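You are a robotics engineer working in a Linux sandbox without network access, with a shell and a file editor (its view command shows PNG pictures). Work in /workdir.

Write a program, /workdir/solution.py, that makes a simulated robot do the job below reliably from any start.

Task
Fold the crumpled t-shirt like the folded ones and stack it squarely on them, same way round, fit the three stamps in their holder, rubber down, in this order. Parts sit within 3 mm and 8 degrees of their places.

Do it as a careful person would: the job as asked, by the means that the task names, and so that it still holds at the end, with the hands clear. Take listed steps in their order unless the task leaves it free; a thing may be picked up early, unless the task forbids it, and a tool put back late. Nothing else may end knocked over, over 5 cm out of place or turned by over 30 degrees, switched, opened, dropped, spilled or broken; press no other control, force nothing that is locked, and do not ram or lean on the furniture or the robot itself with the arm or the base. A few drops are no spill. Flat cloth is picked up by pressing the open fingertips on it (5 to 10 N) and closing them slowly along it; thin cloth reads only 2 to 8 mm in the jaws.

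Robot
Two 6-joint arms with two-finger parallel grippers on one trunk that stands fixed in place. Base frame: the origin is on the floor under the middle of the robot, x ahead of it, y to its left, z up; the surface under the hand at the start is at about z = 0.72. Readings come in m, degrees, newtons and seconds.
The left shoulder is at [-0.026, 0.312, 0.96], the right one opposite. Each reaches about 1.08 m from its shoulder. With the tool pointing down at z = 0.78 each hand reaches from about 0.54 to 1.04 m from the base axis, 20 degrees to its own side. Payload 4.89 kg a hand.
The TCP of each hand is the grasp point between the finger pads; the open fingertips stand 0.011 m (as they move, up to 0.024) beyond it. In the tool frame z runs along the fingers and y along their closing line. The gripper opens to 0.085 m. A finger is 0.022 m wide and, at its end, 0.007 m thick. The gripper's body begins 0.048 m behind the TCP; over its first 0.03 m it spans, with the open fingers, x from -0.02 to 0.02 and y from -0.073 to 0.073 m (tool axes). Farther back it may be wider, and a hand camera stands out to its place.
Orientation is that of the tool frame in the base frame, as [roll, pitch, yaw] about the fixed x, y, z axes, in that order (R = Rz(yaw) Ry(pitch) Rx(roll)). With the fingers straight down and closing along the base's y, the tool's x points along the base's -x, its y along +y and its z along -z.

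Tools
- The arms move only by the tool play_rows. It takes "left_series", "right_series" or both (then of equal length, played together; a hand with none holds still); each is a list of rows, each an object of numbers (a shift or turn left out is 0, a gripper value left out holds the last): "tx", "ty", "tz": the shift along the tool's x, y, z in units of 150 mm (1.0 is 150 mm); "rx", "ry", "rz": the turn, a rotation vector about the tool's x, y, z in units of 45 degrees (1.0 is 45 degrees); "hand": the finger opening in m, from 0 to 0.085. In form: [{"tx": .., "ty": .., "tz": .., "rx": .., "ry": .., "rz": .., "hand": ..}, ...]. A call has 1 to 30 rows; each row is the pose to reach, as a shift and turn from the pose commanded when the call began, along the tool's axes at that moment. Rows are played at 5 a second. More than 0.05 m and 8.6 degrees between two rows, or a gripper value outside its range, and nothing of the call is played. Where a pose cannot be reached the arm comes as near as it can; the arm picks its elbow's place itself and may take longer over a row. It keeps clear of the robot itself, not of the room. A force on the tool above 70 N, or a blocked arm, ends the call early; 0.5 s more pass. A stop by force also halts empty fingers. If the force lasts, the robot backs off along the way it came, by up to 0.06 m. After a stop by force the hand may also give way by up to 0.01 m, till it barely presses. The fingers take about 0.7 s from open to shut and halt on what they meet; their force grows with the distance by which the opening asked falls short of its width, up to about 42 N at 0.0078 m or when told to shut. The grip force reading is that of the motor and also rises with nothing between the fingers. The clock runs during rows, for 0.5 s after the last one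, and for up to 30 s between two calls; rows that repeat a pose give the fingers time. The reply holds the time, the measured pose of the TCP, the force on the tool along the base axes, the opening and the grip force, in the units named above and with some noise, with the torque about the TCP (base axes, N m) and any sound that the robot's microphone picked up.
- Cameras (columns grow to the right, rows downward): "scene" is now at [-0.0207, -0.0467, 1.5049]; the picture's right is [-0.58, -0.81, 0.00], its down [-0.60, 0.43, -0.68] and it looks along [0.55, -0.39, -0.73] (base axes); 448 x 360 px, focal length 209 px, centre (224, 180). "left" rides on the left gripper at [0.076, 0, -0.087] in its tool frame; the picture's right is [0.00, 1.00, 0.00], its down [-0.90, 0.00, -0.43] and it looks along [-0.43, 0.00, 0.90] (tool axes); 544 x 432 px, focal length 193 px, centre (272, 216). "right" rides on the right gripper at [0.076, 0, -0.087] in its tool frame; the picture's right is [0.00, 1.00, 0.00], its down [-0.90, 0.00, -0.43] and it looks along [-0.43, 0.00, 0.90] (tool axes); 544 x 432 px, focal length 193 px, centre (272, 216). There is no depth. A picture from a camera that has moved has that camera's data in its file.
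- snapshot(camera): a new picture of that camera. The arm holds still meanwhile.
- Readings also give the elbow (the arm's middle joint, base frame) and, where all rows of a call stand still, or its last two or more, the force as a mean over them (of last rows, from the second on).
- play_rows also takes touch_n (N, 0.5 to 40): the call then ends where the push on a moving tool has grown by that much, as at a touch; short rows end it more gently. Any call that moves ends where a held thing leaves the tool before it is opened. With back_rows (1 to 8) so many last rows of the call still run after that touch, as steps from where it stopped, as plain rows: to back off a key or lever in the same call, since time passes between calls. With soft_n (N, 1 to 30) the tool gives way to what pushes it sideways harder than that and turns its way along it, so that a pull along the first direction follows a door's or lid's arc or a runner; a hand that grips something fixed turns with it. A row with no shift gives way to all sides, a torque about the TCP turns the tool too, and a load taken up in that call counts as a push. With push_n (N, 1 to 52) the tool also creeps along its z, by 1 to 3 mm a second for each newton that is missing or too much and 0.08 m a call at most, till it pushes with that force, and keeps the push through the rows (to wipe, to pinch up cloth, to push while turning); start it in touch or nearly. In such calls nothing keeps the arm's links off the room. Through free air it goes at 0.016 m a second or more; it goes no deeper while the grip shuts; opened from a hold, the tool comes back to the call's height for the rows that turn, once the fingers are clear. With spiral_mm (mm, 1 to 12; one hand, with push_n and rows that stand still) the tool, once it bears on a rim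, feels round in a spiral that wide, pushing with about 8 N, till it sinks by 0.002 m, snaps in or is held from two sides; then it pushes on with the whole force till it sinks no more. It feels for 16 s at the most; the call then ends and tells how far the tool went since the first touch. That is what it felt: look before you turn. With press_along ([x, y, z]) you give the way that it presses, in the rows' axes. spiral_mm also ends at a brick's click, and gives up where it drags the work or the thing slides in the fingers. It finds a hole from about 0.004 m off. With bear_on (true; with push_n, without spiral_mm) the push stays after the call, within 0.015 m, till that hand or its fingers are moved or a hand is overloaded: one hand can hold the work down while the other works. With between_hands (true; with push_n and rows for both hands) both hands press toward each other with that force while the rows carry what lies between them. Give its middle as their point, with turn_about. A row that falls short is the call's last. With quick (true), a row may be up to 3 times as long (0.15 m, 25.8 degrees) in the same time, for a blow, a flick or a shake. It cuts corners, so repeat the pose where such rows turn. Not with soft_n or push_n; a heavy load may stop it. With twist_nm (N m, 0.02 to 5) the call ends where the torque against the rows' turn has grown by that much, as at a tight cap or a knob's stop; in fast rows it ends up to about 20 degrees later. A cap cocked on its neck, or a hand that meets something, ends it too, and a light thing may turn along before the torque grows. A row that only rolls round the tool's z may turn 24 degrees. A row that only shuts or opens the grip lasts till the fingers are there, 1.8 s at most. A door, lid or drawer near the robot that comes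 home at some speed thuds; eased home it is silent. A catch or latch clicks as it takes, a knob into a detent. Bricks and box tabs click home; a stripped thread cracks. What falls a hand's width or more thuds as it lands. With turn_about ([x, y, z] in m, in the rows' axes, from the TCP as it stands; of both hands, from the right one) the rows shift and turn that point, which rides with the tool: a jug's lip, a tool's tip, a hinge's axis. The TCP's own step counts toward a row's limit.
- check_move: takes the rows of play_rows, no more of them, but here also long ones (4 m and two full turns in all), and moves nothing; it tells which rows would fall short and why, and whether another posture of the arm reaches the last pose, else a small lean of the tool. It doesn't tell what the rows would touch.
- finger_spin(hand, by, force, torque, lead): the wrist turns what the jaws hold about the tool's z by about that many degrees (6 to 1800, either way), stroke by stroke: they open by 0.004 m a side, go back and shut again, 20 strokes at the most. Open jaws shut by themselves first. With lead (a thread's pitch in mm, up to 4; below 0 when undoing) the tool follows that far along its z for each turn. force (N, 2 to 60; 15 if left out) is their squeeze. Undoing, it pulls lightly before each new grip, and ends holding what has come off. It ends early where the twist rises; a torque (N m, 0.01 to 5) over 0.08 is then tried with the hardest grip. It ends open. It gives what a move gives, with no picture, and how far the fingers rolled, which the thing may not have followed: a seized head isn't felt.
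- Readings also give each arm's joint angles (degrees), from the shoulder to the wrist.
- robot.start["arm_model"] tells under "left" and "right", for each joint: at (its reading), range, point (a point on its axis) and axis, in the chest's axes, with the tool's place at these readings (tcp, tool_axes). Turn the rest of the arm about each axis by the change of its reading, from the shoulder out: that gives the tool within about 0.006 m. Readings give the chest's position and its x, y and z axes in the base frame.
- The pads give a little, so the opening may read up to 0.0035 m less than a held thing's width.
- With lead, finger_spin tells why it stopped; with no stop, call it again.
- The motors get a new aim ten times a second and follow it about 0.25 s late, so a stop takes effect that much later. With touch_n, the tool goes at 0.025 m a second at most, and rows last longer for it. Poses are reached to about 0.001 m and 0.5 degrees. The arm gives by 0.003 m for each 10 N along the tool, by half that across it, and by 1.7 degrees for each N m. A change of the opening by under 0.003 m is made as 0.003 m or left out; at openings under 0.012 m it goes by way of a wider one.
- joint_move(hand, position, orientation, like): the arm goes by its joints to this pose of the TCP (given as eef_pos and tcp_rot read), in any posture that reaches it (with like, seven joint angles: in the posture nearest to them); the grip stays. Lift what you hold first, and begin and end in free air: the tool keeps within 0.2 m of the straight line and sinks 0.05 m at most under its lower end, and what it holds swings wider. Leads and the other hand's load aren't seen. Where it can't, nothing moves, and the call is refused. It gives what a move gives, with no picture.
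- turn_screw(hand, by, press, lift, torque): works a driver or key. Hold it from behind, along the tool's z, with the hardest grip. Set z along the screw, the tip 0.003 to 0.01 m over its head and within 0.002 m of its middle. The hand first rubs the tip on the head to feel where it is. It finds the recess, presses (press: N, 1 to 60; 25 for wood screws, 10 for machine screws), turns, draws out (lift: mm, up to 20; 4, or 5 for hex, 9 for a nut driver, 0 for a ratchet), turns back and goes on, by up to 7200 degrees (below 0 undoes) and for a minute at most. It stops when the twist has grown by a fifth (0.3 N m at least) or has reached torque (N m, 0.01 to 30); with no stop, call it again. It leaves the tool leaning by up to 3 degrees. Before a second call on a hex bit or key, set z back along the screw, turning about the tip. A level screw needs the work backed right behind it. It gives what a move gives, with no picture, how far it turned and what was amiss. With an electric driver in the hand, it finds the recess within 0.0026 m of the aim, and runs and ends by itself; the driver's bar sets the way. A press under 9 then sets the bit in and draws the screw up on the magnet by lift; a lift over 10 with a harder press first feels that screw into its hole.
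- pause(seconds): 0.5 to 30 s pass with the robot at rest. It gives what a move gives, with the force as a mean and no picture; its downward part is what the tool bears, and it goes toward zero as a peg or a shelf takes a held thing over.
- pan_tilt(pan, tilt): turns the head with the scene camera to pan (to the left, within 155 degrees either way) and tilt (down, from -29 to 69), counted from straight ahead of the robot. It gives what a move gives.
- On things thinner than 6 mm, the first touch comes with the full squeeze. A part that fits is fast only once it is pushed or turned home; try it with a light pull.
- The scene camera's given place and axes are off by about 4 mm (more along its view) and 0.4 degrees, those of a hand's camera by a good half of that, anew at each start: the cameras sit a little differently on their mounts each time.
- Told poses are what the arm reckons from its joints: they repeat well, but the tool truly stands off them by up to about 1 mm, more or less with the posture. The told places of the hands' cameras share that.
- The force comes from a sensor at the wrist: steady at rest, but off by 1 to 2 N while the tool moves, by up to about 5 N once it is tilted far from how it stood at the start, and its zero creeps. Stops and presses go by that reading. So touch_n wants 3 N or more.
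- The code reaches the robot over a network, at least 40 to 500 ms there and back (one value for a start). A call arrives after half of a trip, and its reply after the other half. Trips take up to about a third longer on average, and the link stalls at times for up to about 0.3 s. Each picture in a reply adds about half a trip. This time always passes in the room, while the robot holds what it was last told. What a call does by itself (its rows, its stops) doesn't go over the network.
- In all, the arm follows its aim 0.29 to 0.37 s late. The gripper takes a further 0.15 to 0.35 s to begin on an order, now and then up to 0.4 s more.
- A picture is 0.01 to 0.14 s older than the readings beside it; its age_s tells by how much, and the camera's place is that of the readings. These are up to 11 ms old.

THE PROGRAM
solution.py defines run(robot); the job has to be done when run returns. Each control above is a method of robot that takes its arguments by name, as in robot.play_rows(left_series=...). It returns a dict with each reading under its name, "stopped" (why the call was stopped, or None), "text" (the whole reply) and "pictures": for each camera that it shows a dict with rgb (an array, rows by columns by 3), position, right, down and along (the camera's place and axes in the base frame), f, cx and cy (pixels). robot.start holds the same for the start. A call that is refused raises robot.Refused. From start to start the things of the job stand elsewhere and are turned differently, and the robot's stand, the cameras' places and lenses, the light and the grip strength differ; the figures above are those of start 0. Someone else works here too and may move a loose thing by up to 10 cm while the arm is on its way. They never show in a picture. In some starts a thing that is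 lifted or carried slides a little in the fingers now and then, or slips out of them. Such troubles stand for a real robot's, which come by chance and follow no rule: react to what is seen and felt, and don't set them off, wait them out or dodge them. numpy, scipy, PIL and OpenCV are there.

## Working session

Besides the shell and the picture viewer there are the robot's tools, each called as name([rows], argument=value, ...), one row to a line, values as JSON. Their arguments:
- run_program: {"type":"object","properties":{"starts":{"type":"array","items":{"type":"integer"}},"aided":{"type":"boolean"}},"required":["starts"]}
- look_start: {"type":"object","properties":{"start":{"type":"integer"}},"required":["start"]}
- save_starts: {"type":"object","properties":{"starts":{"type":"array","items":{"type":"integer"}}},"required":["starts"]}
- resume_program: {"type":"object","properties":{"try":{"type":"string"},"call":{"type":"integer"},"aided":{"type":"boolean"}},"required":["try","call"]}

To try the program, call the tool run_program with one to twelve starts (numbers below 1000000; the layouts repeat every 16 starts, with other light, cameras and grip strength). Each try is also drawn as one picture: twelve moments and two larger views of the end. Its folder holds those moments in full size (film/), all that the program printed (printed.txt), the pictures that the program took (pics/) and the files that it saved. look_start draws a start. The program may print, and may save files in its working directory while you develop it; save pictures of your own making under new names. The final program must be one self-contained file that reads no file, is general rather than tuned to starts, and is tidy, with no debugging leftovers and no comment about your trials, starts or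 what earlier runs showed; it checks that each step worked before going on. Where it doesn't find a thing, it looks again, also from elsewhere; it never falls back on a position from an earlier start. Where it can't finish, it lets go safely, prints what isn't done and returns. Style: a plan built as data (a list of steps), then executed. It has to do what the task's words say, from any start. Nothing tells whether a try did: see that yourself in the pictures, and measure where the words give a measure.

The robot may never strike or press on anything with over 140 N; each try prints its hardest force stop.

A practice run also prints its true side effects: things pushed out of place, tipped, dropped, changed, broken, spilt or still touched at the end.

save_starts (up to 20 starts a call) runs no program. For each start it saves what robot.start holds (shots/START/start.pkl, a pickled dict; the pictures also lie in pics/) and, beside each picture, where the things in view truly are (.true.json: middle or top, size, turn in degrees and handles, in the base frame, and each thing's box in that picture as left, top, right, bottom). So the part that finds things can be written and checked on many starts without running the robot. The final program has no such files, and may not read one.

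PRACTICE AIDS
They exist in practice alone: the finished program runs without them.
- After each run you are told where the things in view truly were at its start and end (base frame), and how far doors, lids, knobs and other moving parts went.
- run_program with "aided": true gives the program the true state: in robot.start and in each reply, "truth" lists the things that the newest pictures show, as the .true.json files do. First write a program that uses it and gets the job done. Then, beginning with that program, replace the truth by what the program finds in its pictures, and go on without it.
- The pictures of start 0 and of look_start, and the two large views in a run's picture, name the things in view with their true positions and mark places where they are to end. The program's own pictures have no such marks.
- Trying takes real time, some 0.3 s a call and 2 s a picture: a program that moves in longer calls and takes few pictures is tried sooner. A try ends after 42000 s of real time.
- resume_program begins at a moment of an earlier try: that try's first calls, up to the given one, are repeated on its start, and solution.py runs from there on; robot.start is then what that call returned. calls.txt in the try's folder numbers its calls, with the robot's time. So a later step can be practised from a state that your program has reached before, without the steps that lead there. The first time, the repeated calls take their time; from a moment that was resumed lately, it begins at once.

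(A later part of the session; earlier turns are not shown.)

```bash
cd /workdir; cat src/a_base.py src/b_see.py
```

```text
import contextlib
import itertools
from collections import Counter, namedtuple

import cv2
import numpy as np
from scipy import ndimage
from scipy.spatial import cKDTree
from scipy.spatial.transform import Rotation

HANDS = ("left", "right")
TABLE_Z = 0.72
OPEN = 0.085


class Setback(Exception):
    """An action did not work out; the scene has to be looked at anew."""


class Spoilt(Setback):
    """What earlier steps had achieved is lost."""


# ---------------------------------------------------------------- geometry

def vec(*numbers):
    return np.array(numbers, float)


def norm(v):
    return np.linalg.norm(v, axis=-1)


def unit(v):
    v = np.asarray(v, float)
    return v / np.maximum(norm(v), 1e-9)[..., None]


def dot(a, b):
    return np.einsum("...i,...i", a, b)[..., None]


def heading(degrees):
    angle = np.radians(degrees)
    return np.stack([np.cos(angle), np.sin(angle)], -1)


def level(degrees):
    return np.concatenate([heading(degrees), np.zeros(np.shape(degrees) + (1,))], -1)


def bearing(v):
    v = np.asarray(v)
    return np.degrees(np.arctan2(v[..., 1], v[..., 0]))


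def wrap(degrees, period=360.0):
    return (degrees + period / 2) % period - period / 2


def turned(points, degrees):
    points = np.asarray(points, float)
    c, s = np.cos(np.radians(degrees)), np.sin(np.radians(degrees))
    x, y = points[..., 0], points[..., 1]
    return np.stack([c * x - s * y, s * x + c * y], -1)


def placed(points, place):
    """Points of a flat thing's own frame in the base frame; place is (x, y, degrees)."""
    place = np.asarray(place, float)
    return turned(points, place[..., 2]) + place[..., :2]


def unplaced(points, place):
    return turned(np.asarray(points) - place[:2], -place[2])


def other(hand):
    return HANDS[hand == "left"]


# ---------------------------------------------------------------- the arms' build
# A pose is (x, y, z, yaw, lean x, lean y). At yaw 0 the fingers close along the base's y;
# the lean, in degrees, is the way in which they point off the vertical.

SIDE = {"left": 1.0, "right": -1.0}
ARM_FOOT = {hand: vec(0.06, 0.42 * SIDE[hand]) for hand in HANDS}
SHOULDER_Z, UPPER_ARM, FOREARM = 0.96, 0.425, 0.392
WRIST_ASIDE, WRIST_AHEAD, TOOL_LENGTH = 0.134, 0.1, 0.242
STRETCH_LIMIT = 0.80
STRETCH_LEAST = 0.165
ROLL_LIMIT = 163.0
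LINK_RADII = vec(0.02, 0.02, 0.037, 0.041, 0.045, 0.045, 0.09, 0.05, 0.097)
TRUNK = np.array([[(0.14, -0.55, 0.785), (0.14, 0.55, 0.785)], [(-0.086, 0, 0.8), (-0.086, 0, 1.5)]])
TRUNK_RADII = vec(0.035, 0.07)


def pose(xy, z, yaw=0.0, lean=(0.0, 0.0)):
    xy, lean = np.asarray(xy, float), np.asarray(lean, float)
    return np.stack(np.broadcast_arrays(xy[..., 0], xy[..., 1], z, yaw, lean[..., 0], lean[..., 1]), -1)


def raised(p, by):
    return p + vec(0, 0, by, 0, 0, 0)


def tool_axes(p):
    tilt = Rotation.from_rotvec([p[5], -p[4], 0], degrees=True)
    return (tilt * Rotation.from_euler("z", p[3], degrees=True)).as_matrix() @ np.diag([-1.0, 1.0, -1.0])


def pointing(p):
    tilt = np.radians(norm(p[..., 4:]))[..., None]
    return np.concatenate([unit(p[..., 4:]) * np.sin(tilt), -np.cos(tilt)], -1)


def fingertip(gap):
    """How far the fingertips stand beyond the TCP at this opening."""
    return 0.011 + 0.94 * (np.sqrt(0.05715 ** 2 - (gap / 2 - 0.005) ** 2) - 0.0431)


Posture = namedtuple("Posture", "stretch swing joints")


def posture(hand, p):
    """How far the arm is stretched and swung at poses p, and its joints from the TCP to the elbow."""
    along = pointing(p)
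    wrist = p[..., :3] - TOOL_LENGTH * along
    out = wrist[..., :2] - ARM_FOOT[hand]
    swing = bearing(out) + SIDE[hand] * np.degrees(np.arcsin(WRIST_ASIDE / np.maximum(norm(out), WRIST_ASIDE)))
    aside = level(swing - 90 * SIDE[hand])
    knuckle = wrist - WRIST_AHEAD * SIDE[hand] * unit(np.cross(aside, along))
    forearm_end = knuckle - WRIST_ASIDE * aside
    shoulder = np.append(ARM_FOOT[hand], SHOULDER_Z)
    stretch = norm(forearm_end - shoulder)
    line = unit(forearm_end - shoulder)
    ahead = np.minimum((stretch ** 2 + UPPER_ARM ** 2 - FOREARM ** 2) / (2 * stretch), UPPER_ARM)[..., None]
    elbow = shoulder + ahead * line + np.sqrt(UPPER_ARM ** 2 - ahead ** 2) * SIDE[hand] * np.cross(aside, line)
    return Posture(stretch, swing, np.stack([p[..., :3], wrist, knuckle, forearm_end, elbow], -2))


def within_reach(hand, p):
    """The poses p, leaning outwards or inwards as far as it takes to reach them."""
    p = np.array(p, float)
    outwards, most = unit(p[..., :2] - ARM_FOOT[hand]), np.interp(p[..., 2], (0.77, 0.8, 1.05), (35, 55, 80))
    for _ in range(24):
        stretch, lean = posture(hand, p).stretch, np.sum(p[..., 4:] * outwards, -1)
        far, near = (stretch > STRETCH_LIMIT - 0.01) & (lean < most), (stretch < STRETCH_LEAST + 0.015) & (lean > -25)
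        if not np.any(far | near):
            break
        p[..., 4:] += outwards * (5.0 * far - 5.0 * near)[..., None]
    return p


def roll(hand, p):
    """The last joint's turn from the middle of its range."""
    return p[..., 3] - posture(hand, p).swing


def arm_links(hand, p):
    """The ends of capsules that cover the arm, from the jaws and the camera to the shoulder."""
    _, swing, joints = posture(hand, p)
    tcp, wrist, knuckle, forearm_end, elbow = np.moveaxis(joints, -2, 0)
    along, aside, back = pointing(p), level(swing - 90 * SIDE[hand]), level(p[..., 3] + 180)
    back = unit(back - along * dot(back, along))
    jaws, lens, across = tcp - 0.03 * along, tcp - 0.1 * along, 0.05 * np.cross(along, back)
    shoulder = np.broadcast_to(np.append(ARM_FOOT[hand], SHOULDER_Z), tcp.shape)
    ends = [(jaws - across, jaws + across), (lens, lens + 0.075 * back), (tcp - 0.09 * along, wrist - 0.04 * along),
            (wrist, knuckle), (knuckle, forearm_end), (forearm_end, elbow), (elbow, elbow + 0.16 * aside),
            (elbow + 0.144 * aside, shoulder + 0.144 * aside), (shoulder + 0.135 * aside, shoulder)]
    return np.stack([np.stack(pair, -2) for pair in ends], -3)


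def capsules_apart(first, first_radii, second, second_radii):
    """The least gap between two sets of capsules."""
    (a, a_end), (b, b_end) = np.moveaxis(first[..., None, :, :], -2, 0), np.moveaxis(second[..., None, :, :, :], -2, 0)
    u, v, w = a_end - a, b_end - b, a - b
    uu, vv, uv, uw, vw = dot(u, u), dot(v, v), dot(u, v), dot(u, w), dot(v, w)
    s = np.clip((uv * vw - vv * uw) / (uu * vv - uv ** 2 + 1e-12), 0, 1)
    t = np.clip((uv * s + vw) / vv, 0, 1)
    s = np.clip((uv * t - uw) / uu, 0, 1)
    return (norm(w + s * u - t * v) - first_radii[:, None] - second_radii).min((-1, -2))


def arms_apart(left, right):
    return capsules_apart(arm_links("left", left), LINK_RADII, arm_links("right", right), LINK_RADII) - 0.018


def clear_of_itself(links):
    """The gap of an arm to the trunk, and of its hand to its own upper arm."""
    trunk = capsules_apart(links[..., :7, :, :], LINK_RADII[:7], TRUNK, TRUNK_RADII)
    own = capsules_apart(links[..., :3, :, :], LINK_RADII[:3], links[..., 7:, :, :], LINK_RADII[7:])
    return np.minimum(trunk, own) - 0.008


# ---------------------------------------------------------------- moving

ROW_TIME = 0.2
FAST, BRISK, GENTLE = 0.55, 0.35, 0.2

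Leg = namedtuple("Leg", "poses speed gaps", defaults=(FAST, {}))


def grip_leg(hands, gap):
    return Leg({}, gaps={hand: gap for hand in hands})


class Arms:
    """Plays legs of motion, given as poses in the base frame, and keeps the newest readings."""

    def __init__(self, robot):
        self.robot = robot
        self.readings = robot.start

    def call(self, control, **arguments):
        try:
            reply = getattr(self.robot, control)(**arguments)
        except self.robot.Refused as refusal:
            raise Setback(f"{control} was refused: {refusal}") from refusal
        if "left_eef_pos" in reply:
            self.readings = reply
        return reply

    def snapshot(self, camera):
        return self.call("snapshot", camera=camera)["pictures"][camera]

    def gap(self, hand):
        return self.readings[hand + "_finger_gap"]

    def force(self, hand):
        return vec(*self.readings[hand + "_contact_force"])

    def pose(self, hand):
        position = self.readings[hand + "_eef_pos"]
        axes = Rotation.from_euler("xyz", self.readings[hand + "_tcp_rot"], degrees=True).as_matrix()
        lean = unit(axes[:2, 2]) * np.degrees(np.arctan2(norm(axes[:2, 2]), -axes[2, 2]))
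        upright = Rotation.from_rotvec([-lean[1], lean[0], 0], degrees=True).as_matrix() @ axes
        p = pose(position[:2], position[2], bearing(-upright[:2, 0]), lean)
        p[3] += wrap(roll(hand, p)) - roll(hand, p)
        return p

    def aim(self, hand):
        """The pose that the hand is told to hold: where it is, plus what the arm gives under a push."""
        push = self.force(hand)[2]
        return raised(self.pose(hand), -0.0003 * push if push > 3 else 0.0)

    def rows(self, legs, quick):
        """The legs as rows for each hand; motion eases in and out wherever the hands rest."""
        hands = [hand for hand in HANDS if any(hand in leg.poses or hand in leg.gaps for leg in legs)]
        first = np.array([self.aim(hand) for hand in hands])
        here, stations = first, []
        for moving, group in itertools.groupby(legs, lambda leg: bool(leg.poses)):
            group = list(group)
            if not moving:
                stations += [(here, leg.gaps) for leg in group]
                continue
            knots, times = [here], [0.0]
            for leg in group:
                here = np.array([leg.poses.get(hand, p) for hand, p in zip(hands, here)])
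                change = here - knots[-1]
                turn = (abs(change[:, 3]) + norm(change[:, 4:])).max() / (110.0 if quick else 40.0)
                times.append(times[-1] + max(norm(change[:, :3]).max() / leg.speed, turn, 1e-3))
                knots.append(here)
            paces = np.ones(int(np.ceil(times[-1] / ROW_TIME + 1.1)))
            paces[0], paces[-1] = 0.55, 0.35
            for time in np.cumsum(paces) / paces.sum() * times[-1]:
                i = min(np.searchsorted(times, time), len(group)) - 1
                share = (time - times[i]) / (times[i + 1] - times[i])
                gaps = {hand: gap for leg in group[:i + 1] for hand, gap in leg.gaps.items()}
                stations.append((knots[i] + share * (knots[i + 1] - knots[i]), gaps))
        series = {}
        for k, hand in enumerate(hands):
            axes = tool_axes(first[k])
            series[hand + "_series"] = []
            for poses, gaps in stations:
                shift = axes.T @ (poses[k, :3] - first[k, :3]) / 0.15
                turn = Rotation.from_matrix(axes.T @ tool_axes(poses[k])).as_rotvec(degrees=True) / 45
                row = dict(zip(("tx", "ty", "tz", "rx", "ry", "rz"), np.round([*shift, *turn], 6).tolist()))
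                if hand in gaps:
                    row["hand"] = float(gaps[hand])
                series[hand + "_series"].append(row)
        return series

    def play(self, *legs, **options):
        """Plays the legs in one call where they fit into one, and returns the last reply."""
        series = self.rows(legs, quick=not options)
        count = len(next(iter(series.values())))
        if count > 30:
            if len(legs) == 1:
                halfway = {hand: (self.pose(hand) + p) / 2 for hand, p in legs[0].poses.items()}
                legs = (legs[0]._replace(poses=halfway), legs[0])
            reply = self.play(*legs[:len(legs) // 2], **options)
            return reply if cut_short(reply) else self.play(*legs[len(legs) // 2:], **options)
        if not options and any(long_rows(rows) for rows in series.values()):
            options = {"quick": True}
        return self.call("play_rows", **series, **options)


def long_rows(rows):
    steps = np.diff([[0.0] * 6] + [list(row.values())[:6] for row in rows], axis=0)
    return norm(steps[:, :3]).max() * 0.15 > 0.049 or norm(steps[:, 3:]).max() * 45 > 8.4


def cut_short(reply):
    return bool(reply["stopped"]) or "out of reach" in reply["text"]


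# ---------------------------------------------------------------- seeing

class Grid:
    """A square-celled map of the table's plane: rows run along x, columns along y."""

    def __init__(self, low, high, cell):
        self.low, self.cell = np.asarray(low, float), cell
        axes = [np.arange(a, b, cell) for a, b in zip(low, high)]
        self.points = np.stack(np.meshgrid(*axes, indexing="ij"), -1)

    def read(self, values, points, outside=0.0):
        index = np.moveaxis((np.asarray(points) - self.low) / self.cell, -1, 0)
        found = ndimage.map_coordinates(np.asarray(values, np.float32), index.reshape(2, -1), order=1, cval=outside)
        return found.reshape(index.shape[1:])

    def depth(self, mask):
        """Distance to the mask's border: positive inside, negative outside."""
        inside, outside = (cv2.distanceTransform(m.astype(np.uint8), cv2.DIST_L2, 5) for m in (mask, ~mask))
        return (np.minimum(inside, 1e4) - np.minimum(outside, 1e4) + np.where(mask, -0.5, 0.5)) * self.cell

    def grown(self, mask, by):
        return self.depth(mask) > -by

    def opened(self, mask, by):
        return mask & self.grown(self.depth(mask) > by, by + self.cell)

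    def closed(self, mask, by):
        return ~self.opened(~mask, by)

    def ring(self, mask, inner, outer):
        return abs(self.depth(mask) + (inner + outer) / 2) < (outer - inner) / 2

    def area(self, mask):
        return mask.sum() * self.cell ** 2

    def outline(self, mask, spacing=0.004):
        contours, _ = cv2.findContours(mask.astype(np.uint8), cv2.RETR_EXTERNAL, cv2.CHAIN_APPROX_NONE)
        ring = max(contours, key=cv2.contourArea)[:, 0, ::-1] * self.cell + self.low
        points, normals = resampled(ndimage.gaussian_filter1d(ring, 1.0, axis=0, mode="wrap"), spacing)
        return points + normals * self.cell / 2, normals


def resampled(ring, spacing):
    """Evenly spaced points round a closed line, anticlockwise, and their outward normals."""
    following = np.roll(ring, -1, axis=0)
    if np.sum(ring[:, 0] * following[:, 1] - ring[:, 1] * following[:, 0]) < 0:
        ring = ring[::-1]
    ring = np.vstack([ring, ring[:1]])
    run = np.append(0, np.cumsum(norm(np.diff(ring, axis=0))))
    at = np.linspace(0, run[-1], max(8, int(run[-1] / spacing)), endpoint=False)
    points = np.stack([np.interp(at, run, ring[:, k]) for k in (0, 1)], -1)
    return points, turned(unit(np.roll(points, -1, axis=0) - np.roll(points, 1, axis=0)), -90)


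def project(picture, xy, z):
    offset = np.concatenate([xy, np.broadcast_to(z, xy.shape[:-1])[..., None]], -1) - picture["position"]
    depth = np.maximum(offset @ picture["along"], 1e-4)
    return (picture["cx"] - 0.5 + picture["f"] * (offset @ picture["right"]) / depth,
            picture["cy"] - 0.5 + picture["f"] * (offset @ picture["down"]) / depth)


class View:
    """A picture laid on one level, as if seen from straight above. A hand's gap masks its fingers."""

    def __init__(self, picture, grid, z, gap=None):
        self.picture, self.grid, self.z = picture, grid, z
        self.u, self.v = u, v = project(picture, grid.points, z)
        rows, columns = picture["rgb"].shape[:2]
        self.seen = (u > 1) & (v > 1) & (u < columns - 2) & (v < rows - 2)
        if gap is not None:
            aside, below = abs(u - picture["cx"]) / picture["f"], (v - picture["cy"]) / picture["f"]
            finger = 4.0 * gap - 0.05
            self.seen &= ~((below > 0.05) & (aside > finger) & (aside < finger + 0.37))
            self.seen &= ~((below > 0.31) & (aside > finger)) & (below < 0.62)
        self.rgb = self.laid(cv2.GaussianBlur(np.asarray(picture["rgb"], np.float32), (0, 0), 0.6))
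        red, green, blue = np.moveaxis(np.log(self.rgb + 4), -1, 0)
        self.light, self.red_blue, self.red_green, self.green_blue = green, red - blue, red - green, green - blue

    def laid(self, image):
        return cv2.remap(image, self.u.astype(np.float32), self.v.astype(np.float32), cv2.INTER_LINEAR)

    def blue(self):
        return self.seen & (self.red_blue < -0.17) & (self.green_blue < 0.07)

    def red(self):
        return self.seen & (self.red_green > 0.45) & (self.green_blue < 0.35)

    def green(self):
        return self.seen & (self.red_green < -0.08) & (self.green_blue > 0.16)

    def yellow(self):
        return self.seen & (self.green_blue - 1.5 * self.red_green > 0.3) & (self.red_green > -0.05)

    def orange(self):
        glaring = (self.rgb[..., 0] > 250) & (self.red_green > 0.25) & (self.red_blue > 0.65)
        return self.seen & (glaring | (self.red_green > 0.3) & (self.green_blue > 0.42) & (self.red_blue > 0.88))

    def wooden(self):
        return self.seen & (self.red_blue > 0.47)

    def plain(self):
        """Wide, even stretches that are neither cloth, nor floor, nor the robot's dark base."""
        shades = cv2.GaussianBlur(np.log(np.asarray(self.picture["rgb"], np.float32) + 10), (0, 0), 1.5)
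        shades = np.dstack([shades[..., 1], 1.5 * (shades[..., 0] - shades[..., 2])])
        slope = np.sqrt(np.sum(np.square(np.gradient(shades, axis=(0, 1))), (0, 3)))
        even = self.seen & (self.laid(slope) < 0.015) & ~self.blue() & ~self.wooden()
        even &= self.light > np.percentile(np.append(self.light[self.seen], 0), 90) - 0.85
        return joined(blobs(self.grid, self.grid.opened(even, 0.012), 0.03), self.grid)


def blobs(grid, mask, least_area=0.0):
    """The mask's connected parts, the largest first."""
    labels, _ = ndimage.label(mask)
    areas = np.bincount(labels.ravel())[1:] * grid.cell ** 2
    return [labels == i + 1 for i in np.argsort(-areas) if areas[i] >= least_area]


def joined(pieces, grid):
    return sum(pieces, np.zeros(grid.points.shape[:2], bool))


def hull(mask):
    filled = np.zeros(mask.shape, np.uint8)
    if mask.any():
        cv2.fillConvexPoly(filled, cv2.convexHull(np.int32(np.argwhere(mask)[:, ::-1])), 1)
    return filled > 0


def box_round(points):
    """The place of the smallest rectangle round the points, with its x along the short side."""
    middle, size, angle = cv2.minAreaRect(np.float32(points * 1000))
    return vec(*np.divide(middle, 1000), angle + 90 * (size[0] > size[1]))
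```

```bash
cd /workdir; cat src/c_parts.py src/c_shirt.py src/d_room.py
```

```text
# ---------------------------------------------------------------- the stamps and their holder
# The holder's own x runs across it. A stamp's own x lies the same way when it sits in its pocket.

def rectangle(length, width):
    return resampled(np.array([(1, 1), (-1, 1), (-1, -1), (1, -1)]) * (length / 2, width / 2), 0.002)


def circle(width):
    return resampled(heading(np.arange(0, 360, 5)) * width / 2, 0.002)


Stamp = namedtuple("Stamp", "name mark shape widths symmetry pocket")
STAMPS = (Stamp("square", View.red, rectangle(0.044, 0.044), {0: 0.044, 90: 0.044}, 90, vec(0, 0.075)),
          Stamp("round", View.yellow, circle(0.048), dict.fromkeys(range(0, 180, 15), 0.048), 15, vec(0, -0.005)),
          Stamp("oblong", View.green, rectangle(0.056, 0.03), {0: 0.03, 90: 0.056}, 180, vec(0, -0.08)))
STAMP_HEIGHT = 0.032
HOLDER_SIZE = vec(0.0755, 0.2235)
RIM_Z, POCKET_Z = 0.733, 0.7255


def aligned(shape, grid, mask, place, reaches=(0.015, 0.01, 0.006, 0.004, 0.003, 0.002, 0.002)):
    """The shape moved onto the mask's outline: its place, its scale and the share of it that fits."""
    own, own_normals = shape
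    outline, outline_normals = grid.outline(mask, 0.001)
    tree = cKDTree(np.hstack([outline, 0.004 * outline_normals]))
    place, scale = np.array(place, float), 1.0
    for reach in reaches:
        arms, normals = turned(own * scale, place[2]), turned(own_normals, place[2])
        distance, index = tree.query(np.hstack([place[:2] + arms, 0.004 * normals]))
        weights = np.maximum(1 - (distance / reach) ** 2, 0)
        misses = np.sum((outline[index] - place[:2] - arms) * normals, -1)
        slopes = np.column_stack([normals, np.sum(turned(arms, 90) * normals, -1), np.sum(arms * normals, -1)])
        weighted = slopes.T * weights
        step = np.linalg.solve(weighted @ slopes + np.diag([0.1, 0.1, 1e-3, 2e-3]), weighted @ misses)
        place += vec(*step[:2], np.degrees(step[2]))
        scale *= 1 + step[3]
    return place, scale, np.mean(distance < 0.002)


def holder_in(view, near):
    """The holder's place, either way round."""
    grid = view.grid
    pieces = blobs(grid, grid.opened(view.orange(), 0.002), 0.002)
    if pieces:
        core = min(pieces, key=lambda piece: norm(grid.points[piece] - near).min())
        table = np.median(view.red_blue[grid.ring(core, 0.015, 0.04) & view.seen])
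        tinted = view.seen & (view.red_blue > 0.6 * table + 0.4 * np.median(view.red_blue[core]))
        mask = max(blobs(grid, grid.opened(tinted, 0.002)), key=lambda piece: (piece & core).sum())
        guesses = [box_round(grid.points[part]) for part in (mask, core)]
        place, scale, share = max((aligned(rectangle(*HOLDER_SIZE), grid, mask, guess) for guess in guesses),
                                  key=lambda fit: fit[2])
        if share > 0.6 and abs(scale - 1) < 0.05:
            return place
    raise Setback("the holder is not in view")


def pockets_matched(view, place):
    """The holder's place, turned the way round in which the pockets' rims lie on edges in the picture."""
    shades = cv2.GaussianBlur(view.light, (0, 0), 2.0)
    edges = np.hypot(*np.gradient(shades))
    rims = np.vstack([stamp.shape[0] + 0.001 * stamp.shape[1] + stamp.pocket for stamp in STAMPS])
    return max((place, place + (0, 0, 180)), key=lambda way: np.sqrt(view.grid.read(edges, placed(rims, way))).mean())


def marks_in(view, stamp):
    """The places where the stamp's mark shows on wood."""
    grid, wood = view.grid, view.wooden() & ~view.red() & ~view.orange()
    marks = blobs(grid, grid.opened(stamp.mark(view), 0.001), 0.00004)[:20]
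    return [grid.points[mark].mean(0) for mark in marks
            if grid.area(mark) < 0.0012 and wood[grid.ring(mark, 0.003, 0.007)].mean() > 0.6]


def mark_near(view, stamp, near, within):
    for mark in marks_in(view, stamp):
        if norm(mark - near) < within:
            return mark
    raise Setback(f"the {stamp.name} stamp is not where it was seen")


def stamp_in(view, stamp, near):
    """The stamp's place, from the outline of its top."""
    grid, middle = view.grid, mark_near(view, stamp, near, 0.04)
    distance, mark = norm(grid.points - middle), stamp.mark(view)
    wood = (distance < 0.019) & ~grid.grown(mark, 0.002) & view.wooden()
    top = view.seen & (view.red_blue > np.median(view.red_blue[wood]) - 0.22)
    top &= view.red_green < np.median(view.red_green[wood]) + 0.13
    top = ndimage.binary_fill_holes(top | grid.grown(mark & (distance < 0.018), 0.001) | (distance < 0.01))
    top = min(blobs(grid, grid.opened(top & (distance < 0.042), 0.003)), key=lambda piece: distance[piece].min())
    fits = [aligned(stamp.shape, grid, top, (*middle, angle)) for angle in range(0, stamp.symmetry, 30)]
    place, scale, share = max(fits, key=lambda fit: fit[2])
    if share < 0.5 or abs(scale - 1) > 0.12:
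        raise Setback(f"the {stamp.name} stamp's outline is unclear")
    return place


# ---------------------------------------------------------------- the shirt
# The shirt's own frame: the origin is the top of the collar, and x points from the hem to the collar.

SHIRT_LENGTH, SHIRT_AREA = 0.425, 0.138
PACKET_LENGTH, PACKET_WIDTH = 0.215, 0.184
PRINT_X = -0.144
NECKLINE = [(-0.012, 0.0), (-0.009, 0.025), (0.0, 0.048), (-0.012, 0.056)]
OPEN_SIDE = NECKLINE + [(-0.046, 0.133), (-0.105, 0.238), (-0.196, 0.197), (-0.18, 0.155), (-SHIRT_LENGTH, 0.148)]
FOLDED_SIDE = NECKLINE + [(-0.028, PACKET_WIDTH / 2), (-SHIRT_LENGTH, 0.085)]
SLANTED_SIDE = FOLDED_SIDE[:-1] + OPEN_SIDE[-1:]
PACKET_SIDE = FOLDED_SIDE[:-1] + [(-PACKET_LENGTH, 0.088)]


def pattern(left, right, keep=lambda x, y: x < 1):
    """Points and normals of the outline with these two sides, or of the part of it that is kept."""
    points, normals = resampled(np.vstack([left, np.multiply(right[:0:-1], (1, -1))]), 0.008)
    return points[keep(*points.T)], normals[keep(*points.T)]


def sleeveless(x, y):
    return (x < -0.22) | (abs(y) < 0.115)


FLAT = pattern(OPEN_SIDE, OPEN_SIDE)
HEM = pattern(OPEN_SIDE, OPEN_SIDE, lambda x, y: x < -0.32)
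SHOULDERS = pattern(OPEN_SIDE, OPEN_SIDE, lambda x, y: (x > -0.07) & (abs(y) < 0.16))
CUFF = pattern(OPEN_SIDE, OPEN_SIDE, lambda x, y: (y > 0.165) & (0.91 * y - 0.41 * x > 0.228))
BODY = pattern(OPEN_SIDE, OPEN_SIDE, sleeveless)
HALF_OPEN = pattern(FOLDED_SIDE, OPEN_SIDE, sleeveless)
STRIP = pattern(FOLDED_SIDE, FOLDED_SIDE)
STAGES = {1: (BODY, pattern(SLANTED_SIDE, OPEN_SIDE, sleeveless), HALF_OPEN),
          -1: (HALF_OPEN, pattern(FOLDED_SIDE, SLANTED_SIDE), STRIP)}
PACKET = pattern(PACKET_SIDE, PACKET_SIDE)

Print = namedtuple("Print", "middle collarwards")


def rigid_fit(own, found, weights):
    a, b = (np.average(points, axis=0, weights=weights) for points in (own, found))
    moments = ((own - a) * weights[:, None]).T @ (found - b)
    angle = np.degrees(np.arctan2(moments[0, 1] - moments[1, 0], np.trace(moments)))
    return vec(*(b - turned(a, angle)), angle)


def nearness(a, b):
    return np.exp(-norm(a[:, None] - b[None]) ** 2 / (2 * 0.08 ** 2))


class Fit:
    """A pattern laid on the cloth's outline, and bent a little to follow it."""

    def __init__(self, cloth, shape, place):
        tree = cKDTree(np.hstack([cloth.outline, 0.02 * cloth.normals]))
        self.place, self.own = np.array(place, float), shape[0]
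        self.pull = np.zeros_like(self.own)
        kernel = nearness(self.own, self.own)
        for reach, bend in [(0.035, False)] * 3 + [(0.022, False)] * 4 + [(0.025, True)] * 4 + [(0.017, True)] * 3:
            normals = turned(shape[1], self.place[2])
            distance, index = tree.query(np.hstack([self.at(self.own), 0.02 * normals]))
            weights = np.maximum(1 - (distance / reach) ** 2, 0) + 1e-6
            if bend:
                misses = cloth.outline[index] - placed(self.own, self.place)
                self.pull = np.linalg.solve(kernel + np.diag(0.7 / weights), misses)
            else:
                self.place = rigid_fit(self.own, cloth.outline[index], weights)
        self.share = np.mean(np.clip(2 - distance / 0.007, 0, 1))

    def bend(self):
        return norm(self.at(self.own) - placed(self.own, self.place)).max()

    def at(self, own):
        own = np.asarray(own, float)
        return placed(own, self.place) + (nearness(own.reshape(-1, 2), self.own) @ self.pull).reshape(own.shape)


class Cloth:
    """The largest piece of blue cloth in a view, with its print."""

    def __init__(self, view, ignore=False):
        self.view, self.grid = view, view.grid
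        grid = self.grid
        pieces = blobs(grid, grid.opened(view.blue() & ~np.asarray(ignore), 0.003), 0.008)
        if not pieces:
            raise Setback("the shirt is not in view")
        self.print, printed = self.find_print(pieces[0])
        self.mask = ndimage.binary_fill_holes(blobs(grid, pieces[0] | printed)[0])
        self.points, self.area = grid.points[self.mask], grid.area(self.mask)
        self.middle = self.points.mean(0)
        self.outline, self.normals = grid.outline(self.mask)
        self.whole = grid.area(grid.grown(self.mask, 0.005) & ~view.seen) < 0.0002

    def find_print(self, blue):
        """The print (heart, flower and leaf in a row), if its heart shows, and the cells that it covers."""
        grid, view = self.grid, self.view
        hearts = blobs(grid, hull(blue) & grid.grown(blue, 0.03) & view.red(), 0.0003)
        if not hearts:
            return None, np.zeros_like(blue)
        heart = grid.points[hearts[0]].mean(0)
        marks = ndimage.binary_fill_holes(grid.closed(blue | hearts[0], 0.06)) & ~blue & view.seen
        marks &= norm(grid.points - heart) < 0.125
        marks &= grid.grown(grid.opened(marks, 0.004), 0.006)
        beside = marks & ~grid.grown(hearts[0], 0.005) & (view.green() | (norm(grid.points - heart) < 0.08))
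        if grid.area(beside) < 0.0002:
            return None, marks
        across = unit(grid.points[beside].mean(0) - heart)
        return Print(heart + 0.049 * across, turned(across, 90)), marks

    def find(self, shape, angles=range(-180, 180, 5)):
        """The best fit of a pattern anywhere on the outline."""
        own, own_angles = shape[0], bearing(shape[1])
        centre, cell = own.mean(0), 0.008
        low, guesses = self.middle - 0.5, []
        for angle in angles:
            i, j = np.nonzero(abs(wrap(bearing(self.normals)[:, None] - own_angles - angle)) < 15)
            spots = self.outline[i] - turned(own[j] - centre, angle)
            hits = np.zeros((126, 126, len(own)), bool)
            hits[(*np.clip((spots - low) / cell, 0, 125).astype(int).T, j)] = True
            votes = ndimage.maximum_filter(hits, (2, 2, 1)).sum(-1)
            peak = np.unravel_index(votes.argmax(), votes.shape)
            guesses.append((votes.max(), vec(*(low + cell * np.array(peak) - turned(centre, angle)), angle)))
        guesses.sort(key=lambda guess: -guess[0])
        return max((Fit(self, shape, place) for _, place in guesses[:12]), key=lambda fit: fit.share)

    def packet(self):
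        """The fit of the folded shirt's outline, print up, or None."""
        if self.print:
            origin = self.print.middle - PRINT_X * self.print.collarwards
            return Fit(self, PACKET, (*origin, bearing(self.print.collarwards)))

    def tips(self):
        """The points of the outline that stand out from the cloth's bulk, the farthest out first."""
        depth = self.grid.depth(self.mask)
        out = -self.grid.read(self.grid.depth(depth > 0.6 * depth.max()), self.outline)
        peaks = np.flatnonzero(out == ndimage.maximum_filter1d(out, 15, mode="wrap"))
        return self.outline[peaks[np.argsort(-out[peaks])]]

    def ends(self):
        """The two ends of a drawn-out shirt along one side, the collar's if the print shows; the heart's end first."""
        spans = norm(self.outline[:, None] - self.outline)
        ends = self.outline[list(np.unravel_index(spans.argmax(), spans.shape))]
        aside = turned(unit(ends[0] - ends[1]), 90)
        aside *= np.sign(aside @ (self.print.collarwards if self.print else vec(1, 0)))
        return self.outline[[np.argmax(self.outline @ (turned(aside, way) + 0.6 * aside)) for way in (90, -90)]]

    def slack_edge(self):
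        """The narrow tip of a shirt pulled into a triangle, and the direction of the straight edge that leaves it."""
        tip, far = sorted(self.ends(), key=lambda end: np.sum(norm(self.points - end) < 0.12))
        i = norm(self.outline - tip).argmin()
        edges = [self.outline[(i + way * np.arange(12, 56)) % len(self.outline)] for way in (1, -1)]
        edge = min(edges, key=lambda points: unit(points[-1] - points[0]) @ unit(far - tip))
        along = unit(edge[-1] - edge[0])
        straight = np.ptp(edge @ turned(along, 90)) < 0.016
        return (tip, along) if straight and 0.15 < along @ unit(far - tip) < 0.88 else None

    def creased(self, place, low, high):
        """The share of a box, given in the shirt's own frame, that shows creases."""
        own = unplaced(self.grid.points, place)
        fine, coarse = (cv2.GaussianBlur(self.view.light, (0, 0), size / self.grid.cell) for size in (0.003, 0.014))
        return np.mean(abs(fine - coarse)[((low < own) & (own < high)).all(-1)] > 0.04)

    def edge(self, near, inwards, within=0.03):
        """Where the cloth begins on the line through near."""
        line = near + np.arange(-within, within, 0.001)[:, None] * inwards
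        on = self.grid.read(self.mask, line) > 0.5
        return line[np.argmax(on)] if on.any() and not on[0] else near

    def nearest(self, point):
        return self.outline[norm(self.outline - point).argmin()]

    def inwards(self, point):
        return unit(self.points[norm(self.points - point) < 0.045].mean(0) - point)


# ---------------------------------------------------------------- the room

ROOM_GRID = Grid((0.1, -1.3), (1.3, 1.3), 0.008)
TALL_Z = 1.0
PILE_Z = 0.762


class Room:
    """Where the tables are clear, where tall things stand and where shirts and the holder may lie."""

    def __init__(self, views):
        self.grid = grid = ROOM_GRID
        plain, seen = [view.plain() for view in views], sum(view.seen for view in views)

        def agreed(colour):
            return sum(colour(view) for view in views) >= np.maximum(1, 0.55 * seen)

        self.table = grid.opened(grid.grown(sum(plain) >= np.clip(seen, 1, 2), 0.021), 0.04)
        self.shirts = self.on_table(grid.closed(agreed(View.blue), 0.02), 0.01)
        self.holders = self.on_table(grid.closed(agreed(View.orange), 0.01), 0.004)
        shirts, holders = joined(self.shirts, grid), joined(self.holders, grid)
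        bare = [mask & self.table | view.blue() & grid.grown(shirts, 0.05) for view, mask in zip(views, plain)]
        tall = self.tall(views, bare) & ~grid.grown(shirts | holders, 0.075)
        self.tall_distance = -grid.depth(joined(blobs(grid, tall, 0.007), grid))
        self.litter = agreed(View.wooden) & ~grid.grown(shirts, 0.01)
        self.clear_depth, self.chance = None, np.random.default_rng(0)

    def on_table(self, mask, least_area):
        pieces = [ndimage.binary_fill_holes(piece) for piece in blobs(self.grid, mask, least_area)]
        return [piece for piece in pieces if self.table[self.grid.ring(piece, 0.03, 0.12)].mean() > 0.15]

    def tall(self, views, bare):
        """Places behind clear table over which no camera sees through to bare table."""
        grid, solid = self.grid, np.zeros_like(self.table)
        for z in np.arange(0.86, TALL_Z, 0.02):
            through = np.zeros_like(solid)
            for view, mask in zip(views, bare):
                eye = vec(*view.picture["position"])
                behind = eye[:2] + (grid.points - eye[:2]) * (eye[2] - TABLE_Z) / (eye[2] - z)
                through |= grid.read(grid.grown(mask, 0.015), behind) > 0.5
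            solid |= ~through
        nearer = [grid.points - unit(grid.points) * step for step in np.arange(0.05, 0.4, 0.05)]
        return grid.opened(solid & ~self.table & (grid.read(self.table, nearer).max(0) > 0.5), 0.012)

    def settle(self, pile, heap):
        """Counts the table under the crumpled shirt as clear, but not that round the pile and small things."""
        grid = self.grid
        under_heap = grid.grown(heap, 0.07) & hull(self.table & grid.grown(heap, 0.2))
        self.clear_depth = grid.depth((self.table | under_heap) & ~grid.grown(pile | self.litter, 0.015))

    def middle(self, piece):
        return self.grid.points[piece].mean(0)

    def clearance(self, points):
        return self.grid.read(self.clear_depth, points, -1.0)

    def places(self, shape, count):
        """Places at which a flat shape lies on clear table, and its margin at each."""
        spots = self.grid.points[::2, ::2][self.clear_depth[::2, ::2] > 0.08]
        spots = spots[np.max([norm(spots - foot) for foot in ARM_FOOT.values()], 0) < 1.0]
        if not len(spots):
            raise Setback("no clear table is within reach")
        angles, middle = np.arange(-180, 180, 10.0), (np.min(shape, 0) + np.max(shape, 0)) / 2
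        origins = spots[:, None] - turned(middle, angles)
        places = np.dstack([origins, np.broadcast_to(angles, origins.shape[:2])]).reshape(-1, 3)
        rings = np.vstack([resampled(middle + (shape - middle) * size, 0.045)[0] for size in (0.8, 0.6, 0.4, 0.15)])
        margins = self.clearance(placed(np.vstack([resampled(shape, 0.04)[0], rings]), places[:, None])).min(-1)
        scatter = self.chance.uniform(0, 0.03, len(places))
        best = fitting(margins)
        best = best[np.argsort(-np.minimum(margins, 0.03)[best] - scatter[best])[:count]]
        return places[best], margins[best]


def fitting(margins):
    """The indices of the positive margins, or of the widest ones where there are hardly any such."""
    return np.flatnonzero(margins > min(0.0, margins.max() - 0.012))


def varied(places, margins, count):
    """The indices of the places with the widest margins, with no more of one angle than is worth it."""
    order = np.argsort(-margins)
    ranks = np.tril(places[order, 2][:, None] == places[order, 2]).sum(1)
    return order[np.argsort(0.15 * ranks / count - margins[order])[:count]]
```

```bash
cd /workdir; cat src/e_ways.py src/f_worker.py
```

```text
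# ---------------------------------------------------------------- finding room for the arms
# A track is a row of poses of the closed fingertips, and begins where they take hold. Choices of
# tracks come as an array (choice, track, pose, 6). A way gives each track a hand and its TCP poses.
# A margin is the distance by which something keeps within its limits.

PARKED = {hand: pose((0.02, 0.77 * SIDE[hand]), 1.2, 60 * SIDE[hand]) for hand in HANDS}
DODGES = np.vstack([lean * heading(np.arange(0, 360, 90)) for lean in (16, 32)])
PINCH_LEAN = 12
AMPLE, ENOUGH, BARELY = 0.06, -0.003, -0.008
BERTH, TRAVEL_BERTH = 0.017, 0.04
RISES = ((0.93, ()), (1.07, ()), (0.93, HANDS[:1]), (0.93, HANDS[1:]), (0.93, HANDS), (1.23, ()))
BETWEEN = 4

Way = namedtuple("Way", "poses margin")


def tracks_at(tracks, places):
    """Tracks given in a thing's own frame, for each of its places."""
    tracks, places = np.asarray(tracks), np.reshape(places, (-1, 1, 1, 3))
    return pose(placed(tracks[..., :2], places), tracks[..., 2], tracks[..., 3] + places[..., 2],
                turned(tracks[..., 4:], places[..., 2]))


def chained(*parts):
    """Tracks put together from their parts; a part with one choice goes with all choices of the others."""
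    parts = [np.array(part, ndmin=4) for part in parts]
    count = max(len(part) for part in parts)
    return np.concatenate([np.broadcast_to(part, (count, *part.shape[1:])) for part in parts], 2)


def soft_least(*margins):
    margins = np.clip(np.broadcast_arrays(*margins, AMPLE), -1, 1)
    return -0.012 * np.log(np.exp(-margins / 0.012).sum(0))


def filled(hand, poses, pivots=None):
    """The poses with others in between, on arcs round the pivots or else round the arm's foot."""
    facing = 0.0 if pivots is None else 90 * SIDE[hand]
    pivots = np.broadcast_to(ARM_FOOT[hand] if pivots is None else pivots, poses[:, :2].shape)
    out = poses[:, :2] - pivots
    columns = [*pivots.T, norm(out), wrap(bearing(out) - facing) + facing, *poses[:, 2:].T]
    steps = np.arange((len(poses) - 1) * BETWEEN + 1) / BETWEEN
    x, y, radius, angle, *rest = (np.interp(steps, np.arange(len(poses)), column) for column in columns)
    return np.column_stack([np.stack([x, y], -1) + radius[:, None] * heading(angle), *rest])


def arm_margin(room, hand, p, berth=BERTH):
    """The arm's margin to its limits, to the trunk and, beyond the berth, to tall things."""
    stretch, links = posture(hand, p).stretch, arm_links(hand, p)
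    margins = [STRETCH_LIMIT + 0.01 - stretch, stretch - STRETCH_LEAST, 0.002 * (ROLL_LIMIT - abs(roll(hand, p))),
               clear_of_itself(links)]
    if room:
        spots = np.moveaxis(np.linspace(links[..., :7, 0, :], links[..., :7, 1, :], 7), 0, -3)
        beside = np.maximum(room.grid.read(room.tall_distance, spots[..., :2], 1.0), 0)
        gaps = np.hypot(beside, np.maximum(spots[..., 2] - TALL_Z, 0)) - LINK_RADII[:7]
        margins.append(gaps.min((-1, -2)) - berth)
    return np.min(margins, 0)


def both_margin(room, poses, berth=BERTH):
    poses = {**PARKED, **poses}
    apart = arms_apart(poses["left"], poses["right"])
    return np.minimum(apart, np.minimum(*(arm_margin(room, hand, poses[hand], berth) for hand in HANDS)))


def finely(poses):
    """The poses on the straight steps through each hand's row of poses."""
    return {hand: np.linspace(p[:-1], p[1:], 5, axis=1).reshape(-1, 6) for hand, p in poses.items()}


def closing_way(p):
    """The way in which the outer finger closes at a pinch; the fingers lean a little that way."""
    line = heading(p[..., 3] + 90)
    return line * np.sign(np.round(dot(line, p[..., 4:]), 3))


def with_approach(poses):
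    """The poses of a track, after that from which its pinch begins."""
    first = poses[..., :1, :]
    return np.concatenate([first + pose(-0.02 * closing_way(first), 0.02), poses], -2)


def hand_poses(room, hand, tracks, role, flip, dodge, pinch_too=vec(0)):
    """One hand's TCP poses for one track of each choice, and their margins; a dodge is added to its lean."""
    tips = tracks[:, role]
    poses = tips.copy()
    if dodge is not None:
        sideways = heading(tips[:, 0, 3])
        poses[:, 0, 4:] += sideways * np.clip(0.7 * dot(sideways, dodge), -PINCH_LEAN, PINCH_LEAN) * pinch_too[:, None]
        poses[:, 1:, 4:] += dodge
    for _ in range(2):
        poses[..., :3] = tips[..., :3] - fingertip(0) * pointing(poses)
        if dodge is not None:
            poses[:, 1:] = within_reach(hand, poses[:, 1:])
    poses[..., 3] += flip
    if tracks.shape[1] == 2:
        across = wrap(bearing(SIDE[hand] * (tips - tracks[:, 1 - role])) - 90)
        poses[..., 3] = np.unwrap(poses[..., 3] - across, period=360) + across
        poses[..., 3] -= 360 * np.round(roll(hand, poses).mean(-1, keepdims=True) / 360)
    else:
        poses[..., 3] -= 360 * np.round(roll(hand, poses) / 360)
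    awkward = 0.0004 * norm(poses[..., 4:] - tips[..., 4:]).max(-1) + 0.00003 * abs(roll(hand, poses)).max(-1)
    awkward += 0.0001 * abs(np.diff(poses[..., 3])).sum(-1)
    return poses, np.minimum(arm_margin(room, hand, with_approach(poses)).min(-1), AMPLE - awkward)


def dodging_poses(room, hand, tracks, role, flip, wanted):
    """The same, with the hand leaning out of the way where room is tight; at the pinch it leans sideways only."""
    poses, margins = hand_poses(room, hand, tracks, role, flip, vec(0, 0))
    tight = np.flatnonzero((-0.08 < margins) & (margins < wanted))
    at_pinch = arm_margin(room, hand, with_approach(poses[tight, :1])).min(-1) < wanted - 0.005
    outwards = tracks[tight, role, -1, :2] - tracks[tight, role - 1, -1, :2]
    for dodge in DODGES if len(tight) else ():
        leaning, gains = hand_poses(room, hand, tracks[tight], role, flip, dodge, at_pinch)
        if tracks.shape[1] == 2:
            gains = np.minimum(gains, norm(outwards) - 0.11 - 0.0042 * unit(outwards) @ dodge)
        better = gains > margins[tight] + 0.005
        poses[tight[better]], margins[tight[better]] = leaning[better], np.minimum(gains[better], wanted + 0.004)
    return poses, margins


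def ways_for(room, tracks, wanted, may_lean=True):
    """All choices of tracks, for each way of sharing them out to the hands and of turning these."""
    for order in itertools.permutations(HANDS, tracks.shape[1]):
        variants = [[dodging_poses(room, hand, tracks, role, flip, wanted) if may_lean else
                     hand_poses(room, hand, tracks, role, flip, None) for flip in (0, 180)]
                    for role, hand in enumerate(order)]
        for chosen in itertools.product(*variants):
            poses, margins = dict(zip(order, (p for p, _ in chosen))), [margin for _, margin in chosen]
            hopeful, apart = np.min(margins, 0) > -0.04, np.full(len(tracks), -0.2)
            both = {**PARKED, **{hand: p[hopeful] for hand, p in poses.items()}}
            apart[hopeful] = arms_apart(both["left"], both["right"]).min(-1)
            yield Way(poses, soft_least(*margins, apart))


def margins_of(room, tracks):
    """The best margin that each choice of tracks has."""
    return np.max([way.margin for way in ways_for(room, tracks, 0.022)], 0)


def best_way(room, tracks, merits=AMPLE, may_lean=True):
    """The best way through one of the choices, filled in; merits are other margins of the choices."""
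    ways = list(ways_for(room, np.asarray(tracks), 0.01, may_lean))
    scores = soft_least([way.margin for way in ways], merits)
    best = (-np.inf, None)
    for index in np.argsort(-scores, axis=None)[:25]:
        variant, choice = np.unravel_index(index, scores.shape)
        poses = {hand: p[choice] for hand, p in ways[variant].poses.items()}
        pivots = sum(poses.values())[:, :2] / 2 if len(poses) == 2 else None
        poses = {hand: filled(hand, p, pivots) for hand, p in poses.items()}
        if may_lean:
            poses = {hand: np.vstack([p[:1], within_reach(hand, p[1:])]) for hand, p in poses.items()}
        margin = both_margin(room, finely({hand: with_approach(p) for hand, p in poses.items()})).min()
        best = max(best, (soft_least(margin, scores[variant, choice]), Way(poses, margin)), key=lambda pair: pair[0])
    return best[1]


def above(hand, p, height, slant):
    """The pose p taken up to this height, on a slant towards the arm's foot."""
    rise, inwards = max(0, height - p[2]), ARM_FOOT[hand] - p[:2]
    return within_reach(hand, p + pose(np.clip(norm(inwards) - 0.38, 0, slant * rise) * unit(inwards), rise))


def shortfall(room, poses, leeway):
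    """By how much a route lacks the leeway; near its ends it need not have more room than these have."""
    poses = finely(poses)
    margins = both_margin(room, poses, TRAVEL_BERTH)
    wanted = [margins[end] + 0.2 * np.min([norm(p[:, :3] - p[end, :3]) + (norm(p[-1] - p[0]) < 1) for p in poses.values()], 0)
              for end in (0, -1)]
    return np.max(np.minimum(leeway, np.minimum(*wanted)) - margins)


def route(room, here, goals, leeway):
    """Rows of poses for both hands through free air: the plainest route that has room."""
    best = (np.inf, None)
    for plainest in range(3):
        for height, slanting in RISES if room else RISES[-1:]:
            up, over = ({hand: above(hand, p, height, 3 * (hand in slanting)) for hand, p in ends.items()}
                        for ends in (here, goals))
            detours = ([[]],
                       [[{**up, hand: over[hand]}] for hand in HANDS],
                       [[{**up, hand: PARKED[hand]}, {**over, hand: PARKED[hand]}] for hand in HANDS] + [[PARKED]])
            for detour in detours[plainest]:
                stations = [here, up, *detour, over, goals]
                poses = {hand: filled(hand, np.array([station[hand] for station in stations])) for hand in HANDS}
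                poses = {hand: np.vstack([within_reach(hand, p[:-1]), p[-1:]]) for hand, p in poses.items()}
                best = min(best, (shortfall(room, poses, leeway), poses), key=lambda pair: pair[0])
                if best[0] < 0.006:
                    return poses
    return best[1]


def legs_of(poses, speed, first=0, last=-1, gaps={}):
    """The legs through filled poses, from one of the original poses to a later one."""
    stations = range(0, len(next(iter(poses.values()))), BETWEEN)
    return [Leg({hand: p[i + 1] for hand, p in poses.items()}, speed, gaps) for i in range(stations[first], stations[last])]


# ---------------------------------------------------------------- looking and handling

CAMERA_BACK = 0.076
EMPTY_GAP = 0.0006
PINCH_PUSH = 6
VANTAGES = [(0.40, 0.80, 1.28), (0.62, 0.72, 1.22), (0.62, 0.25, 1.25), (0.42, 0.22, 1.28),
            (0.30, 0.90, 1.25), (0.50, 0.50, 1.32), (0.75, 0.45, 1.15)]


class Worker(Arms):
    """The two arms, and what is known of the room and the things in it."""

    def __init__(self, robot):
        super().__init__(robot)
        self.vantages, self.overviews = itertools.cycle(VANTAGES), []
        self.room = self.pile = self.holder = self.flat_places = None
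        self.shirt_near = self.shirt_angle = self.heart_end = self.cloth = None
        self.way, self.leeway = None, 0.015

    def move(self, *legs):
        """Plays the legs; if they end early, the arms are given more room from then on."""
        reply = self.play(*legs)
        if cut_short(reply):
            self.leeway += 0.01
            raise Setback(f"a move ended early ({reply['stopped'] or 'out of reach'})")

    def travel(self, goals, gaps={}):
        """Takes hands through free air to these poses; a hand that has none is parked."""
        poses = route(self.room, {hand: self.pose(hand) for hand in HANDS}, {**PARKED, **goals}, self.leeway)
        self.move(*legs_of(poses, BRISK, 0, 1), *legs_of(poses, FAST, 1, -2, gaps), *legs_of(poses, BRISK, -2, -1, gaps))

    def view(self, hand, middle, z, half, cell):
        return View(self.snapshot(hand), Grid(middle - half, middle + half, cell), z, self.gap(hand))

    def look(self, middle, height, z=TABLE_Z, half=0.42, cell=0.002, turn=0):
        """A view of the place from the hand that gets over it best."""
        choices = []
        for hand, lean in itertools.product(HANDS, range(0, 60, 5)):
            outwards = unit(middle - ARM_FOOT[hand])
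            p = pose(middle, z, bearing(outwards) / 2 + turn, outwards * lean)
            p[:3] -= height * pointing(p)
            choices.append((min(both_margin(self.room, {hand: p}), 0.03) - 0.0003 * lean, hand, p))
        _, hand, p = max(choices, key=lambda choice: choice[0])
        self.travel({hand: p}, {hand: OPEN})
        return self.view(hand, middle, z, half, cell)

    def look_closely(self, middle, z, half, cell, yaw=90.0):
        """Two views from straight above and from opposite sides, so that the camera's errors cancel."""
        choices = []
        for hand, turn in itertools.product(HANDS, range(-75, 91, 15)):
            yaws = yaw + turn + vec(0, 180)
            poses = pose(middle + CAMERA_BACK * heading(yaws), z + 0.115, yaws)
            poses[:, 3] -= 360 * np.round(roll(hand, poses) / 360)
            choices.append((min(both_margin(self.room, {hand: poses}).min(), 0.03) - 0.0003 * abs(turn), hand, poses))
        _, hand, poses = max(choices, key=lambda choice: choice[0])
        for p in sorted(poses, key=lambda p: abs(p[3] - self.pose(hand)[3])):
            self.travel({hand: p}, {hand: OPEN})
            yield self.view(hand, middle, z, half, cell)

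    def pinch(self, way, span=0.04):
        """Presses the open fingertips on the cloth's edge and closes them along it, the inner one resting."""
        todo = {hand: poses[0] for hand, poses in way.poses.items()}
        inwards = {hand: pose(closing_way(p), 0) for hand, p in todo.items()}
        for attempt in range(3):
            down = {hand: raised(p, 0.003 + fingertip(span) - fingertip(0)) + inwards[hand] * (0.008 * attempt - span / 2)
                    for hand, p in todo.items()}
            if attempt == 0:
                self.travel({hand: within_reach(hand, raised(p, 0.05)) for hand, p in down.items()},
                            dict.fromkeys(todo, span))
                self.move(Leg(down, 0.1))
                self.check_cloth_unmoved(next(iter(todo)))
                self.way, self.cloth, self.heart_end = way, None, None
            else:
                self.move(grip_leg(todo, span), Leg({hand: raised(p, 0.02) for hand, p in down.items()}, GENTLE),
                          Leg(down, 0.1))
            rest = {hand: self.aim(hand) for hand in todo}
            closing = [Leg({hand: p + inwards[hand] * span / 2 * share for hand, p in rest.items()}, span / 1.1,
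                           dict.fromkeys(todo, span * (1 - share))) for share in (1 / 3, 2 / 3, 1)]
            self.play(*[grip_leg(todo, span)] * 3, *closing, grip_leg(todo, 0.0), push_n=PINCH_PUSH)
            todo = {hand: p for hand, p in todo.items() if self.gap(hand) < EMPTY_GAP}
            if not todo:
                return
        raise Setback("the fingers caught no cloth")

    def check_cloth_unmoved(self, hand):
        view = self.view(hand, self.pose(hand)[:2], self.cloth.view.z, 0.09, 0.003)
        depth = self.cloth.grid.read(self.cloth.grid.depth(self.cloth.mask), view.grid.points)
        gone = view.seen & (depth > 0.012) & (view.red_blue > -0.1) & ~(view.red() | view.green())
        come = view.blue() & (depth < -0.03) & ~by_pile(self, view.grid.points, 0.04)
        self.unmoved = (view.grid.area(gone), view.grid.area(come))
        if view.grid.area(gone | come) > 0.001:
            raise Setback("the shirt no longer lies as it was seen")

    def carry(self, *legs):
        """Moves what the hands hold, and makes sure that they still do."""
        self.move(*legs)
        if any(self.gap(hand) < EMPTY_GAP for hand in self.way.poses):
            raise Setback("it slipped out of the fingers")

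    def release(self, by=0.026, sweep=0.0):
        """Opens the fingers, sweeps on to comb down what they held, and draws them back along themselves."""
        poses, self.way = self.way.poses, None
        for length in np.linspace(sweep, 0, 4):
            swept = {hand: self.aim(hand) + pose(length * unit(p[-1, :2] - p[-2, :2]), 0) for hand, p in poses.items()}
            if both_margin(self.room, swept) > ENOUGH:
                break
        back = {hand: p - np.append(0.04 * pointing(p), np.zeros(3)) for hand, p in swept.items()}
        back, up = ({hand: within_reach(hand, raised(p, rise)) for hand, p in back.items()} for rise in (0, 0.05))
        self.move(Leg({}, gaps={hand: min(self.gap(hand) + by, OPEN) for hand in poses}), Leg(swept, 0.08),
                  Leg(back, 0.12), Leg(up if both_margin(self.room, up) > ENOUGH else back, BRISK))

    def let_go(self):
        """Sets down whatever is still held: at the end of its way if that is near, else back where it lay."""
        self.cloth = None
        if not self.way:
            return
        poses = self.way.poses
        off = sum(norm(p[:, :3] - self.pose(hand)[:3]) for hand, p in poses.items()) / len(poses)
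        if off[-1] > 0.04 and any(self.gap(hand) > EMPTY_GAP for hand in poses):
            self.shirt_near = np.mean([p[0, :2] for p in poses.values()], 0)
            with contextlib.suppress(Setback):
                self.play(*[Leg({hand: raised(p[i], 0.006) for hand, p in poses.items()}, GENTLE)
                            for i in range(off.argmin(), -1, -1)])
        with contextlib.suppress(Setback):
            self.release(0.02)
```

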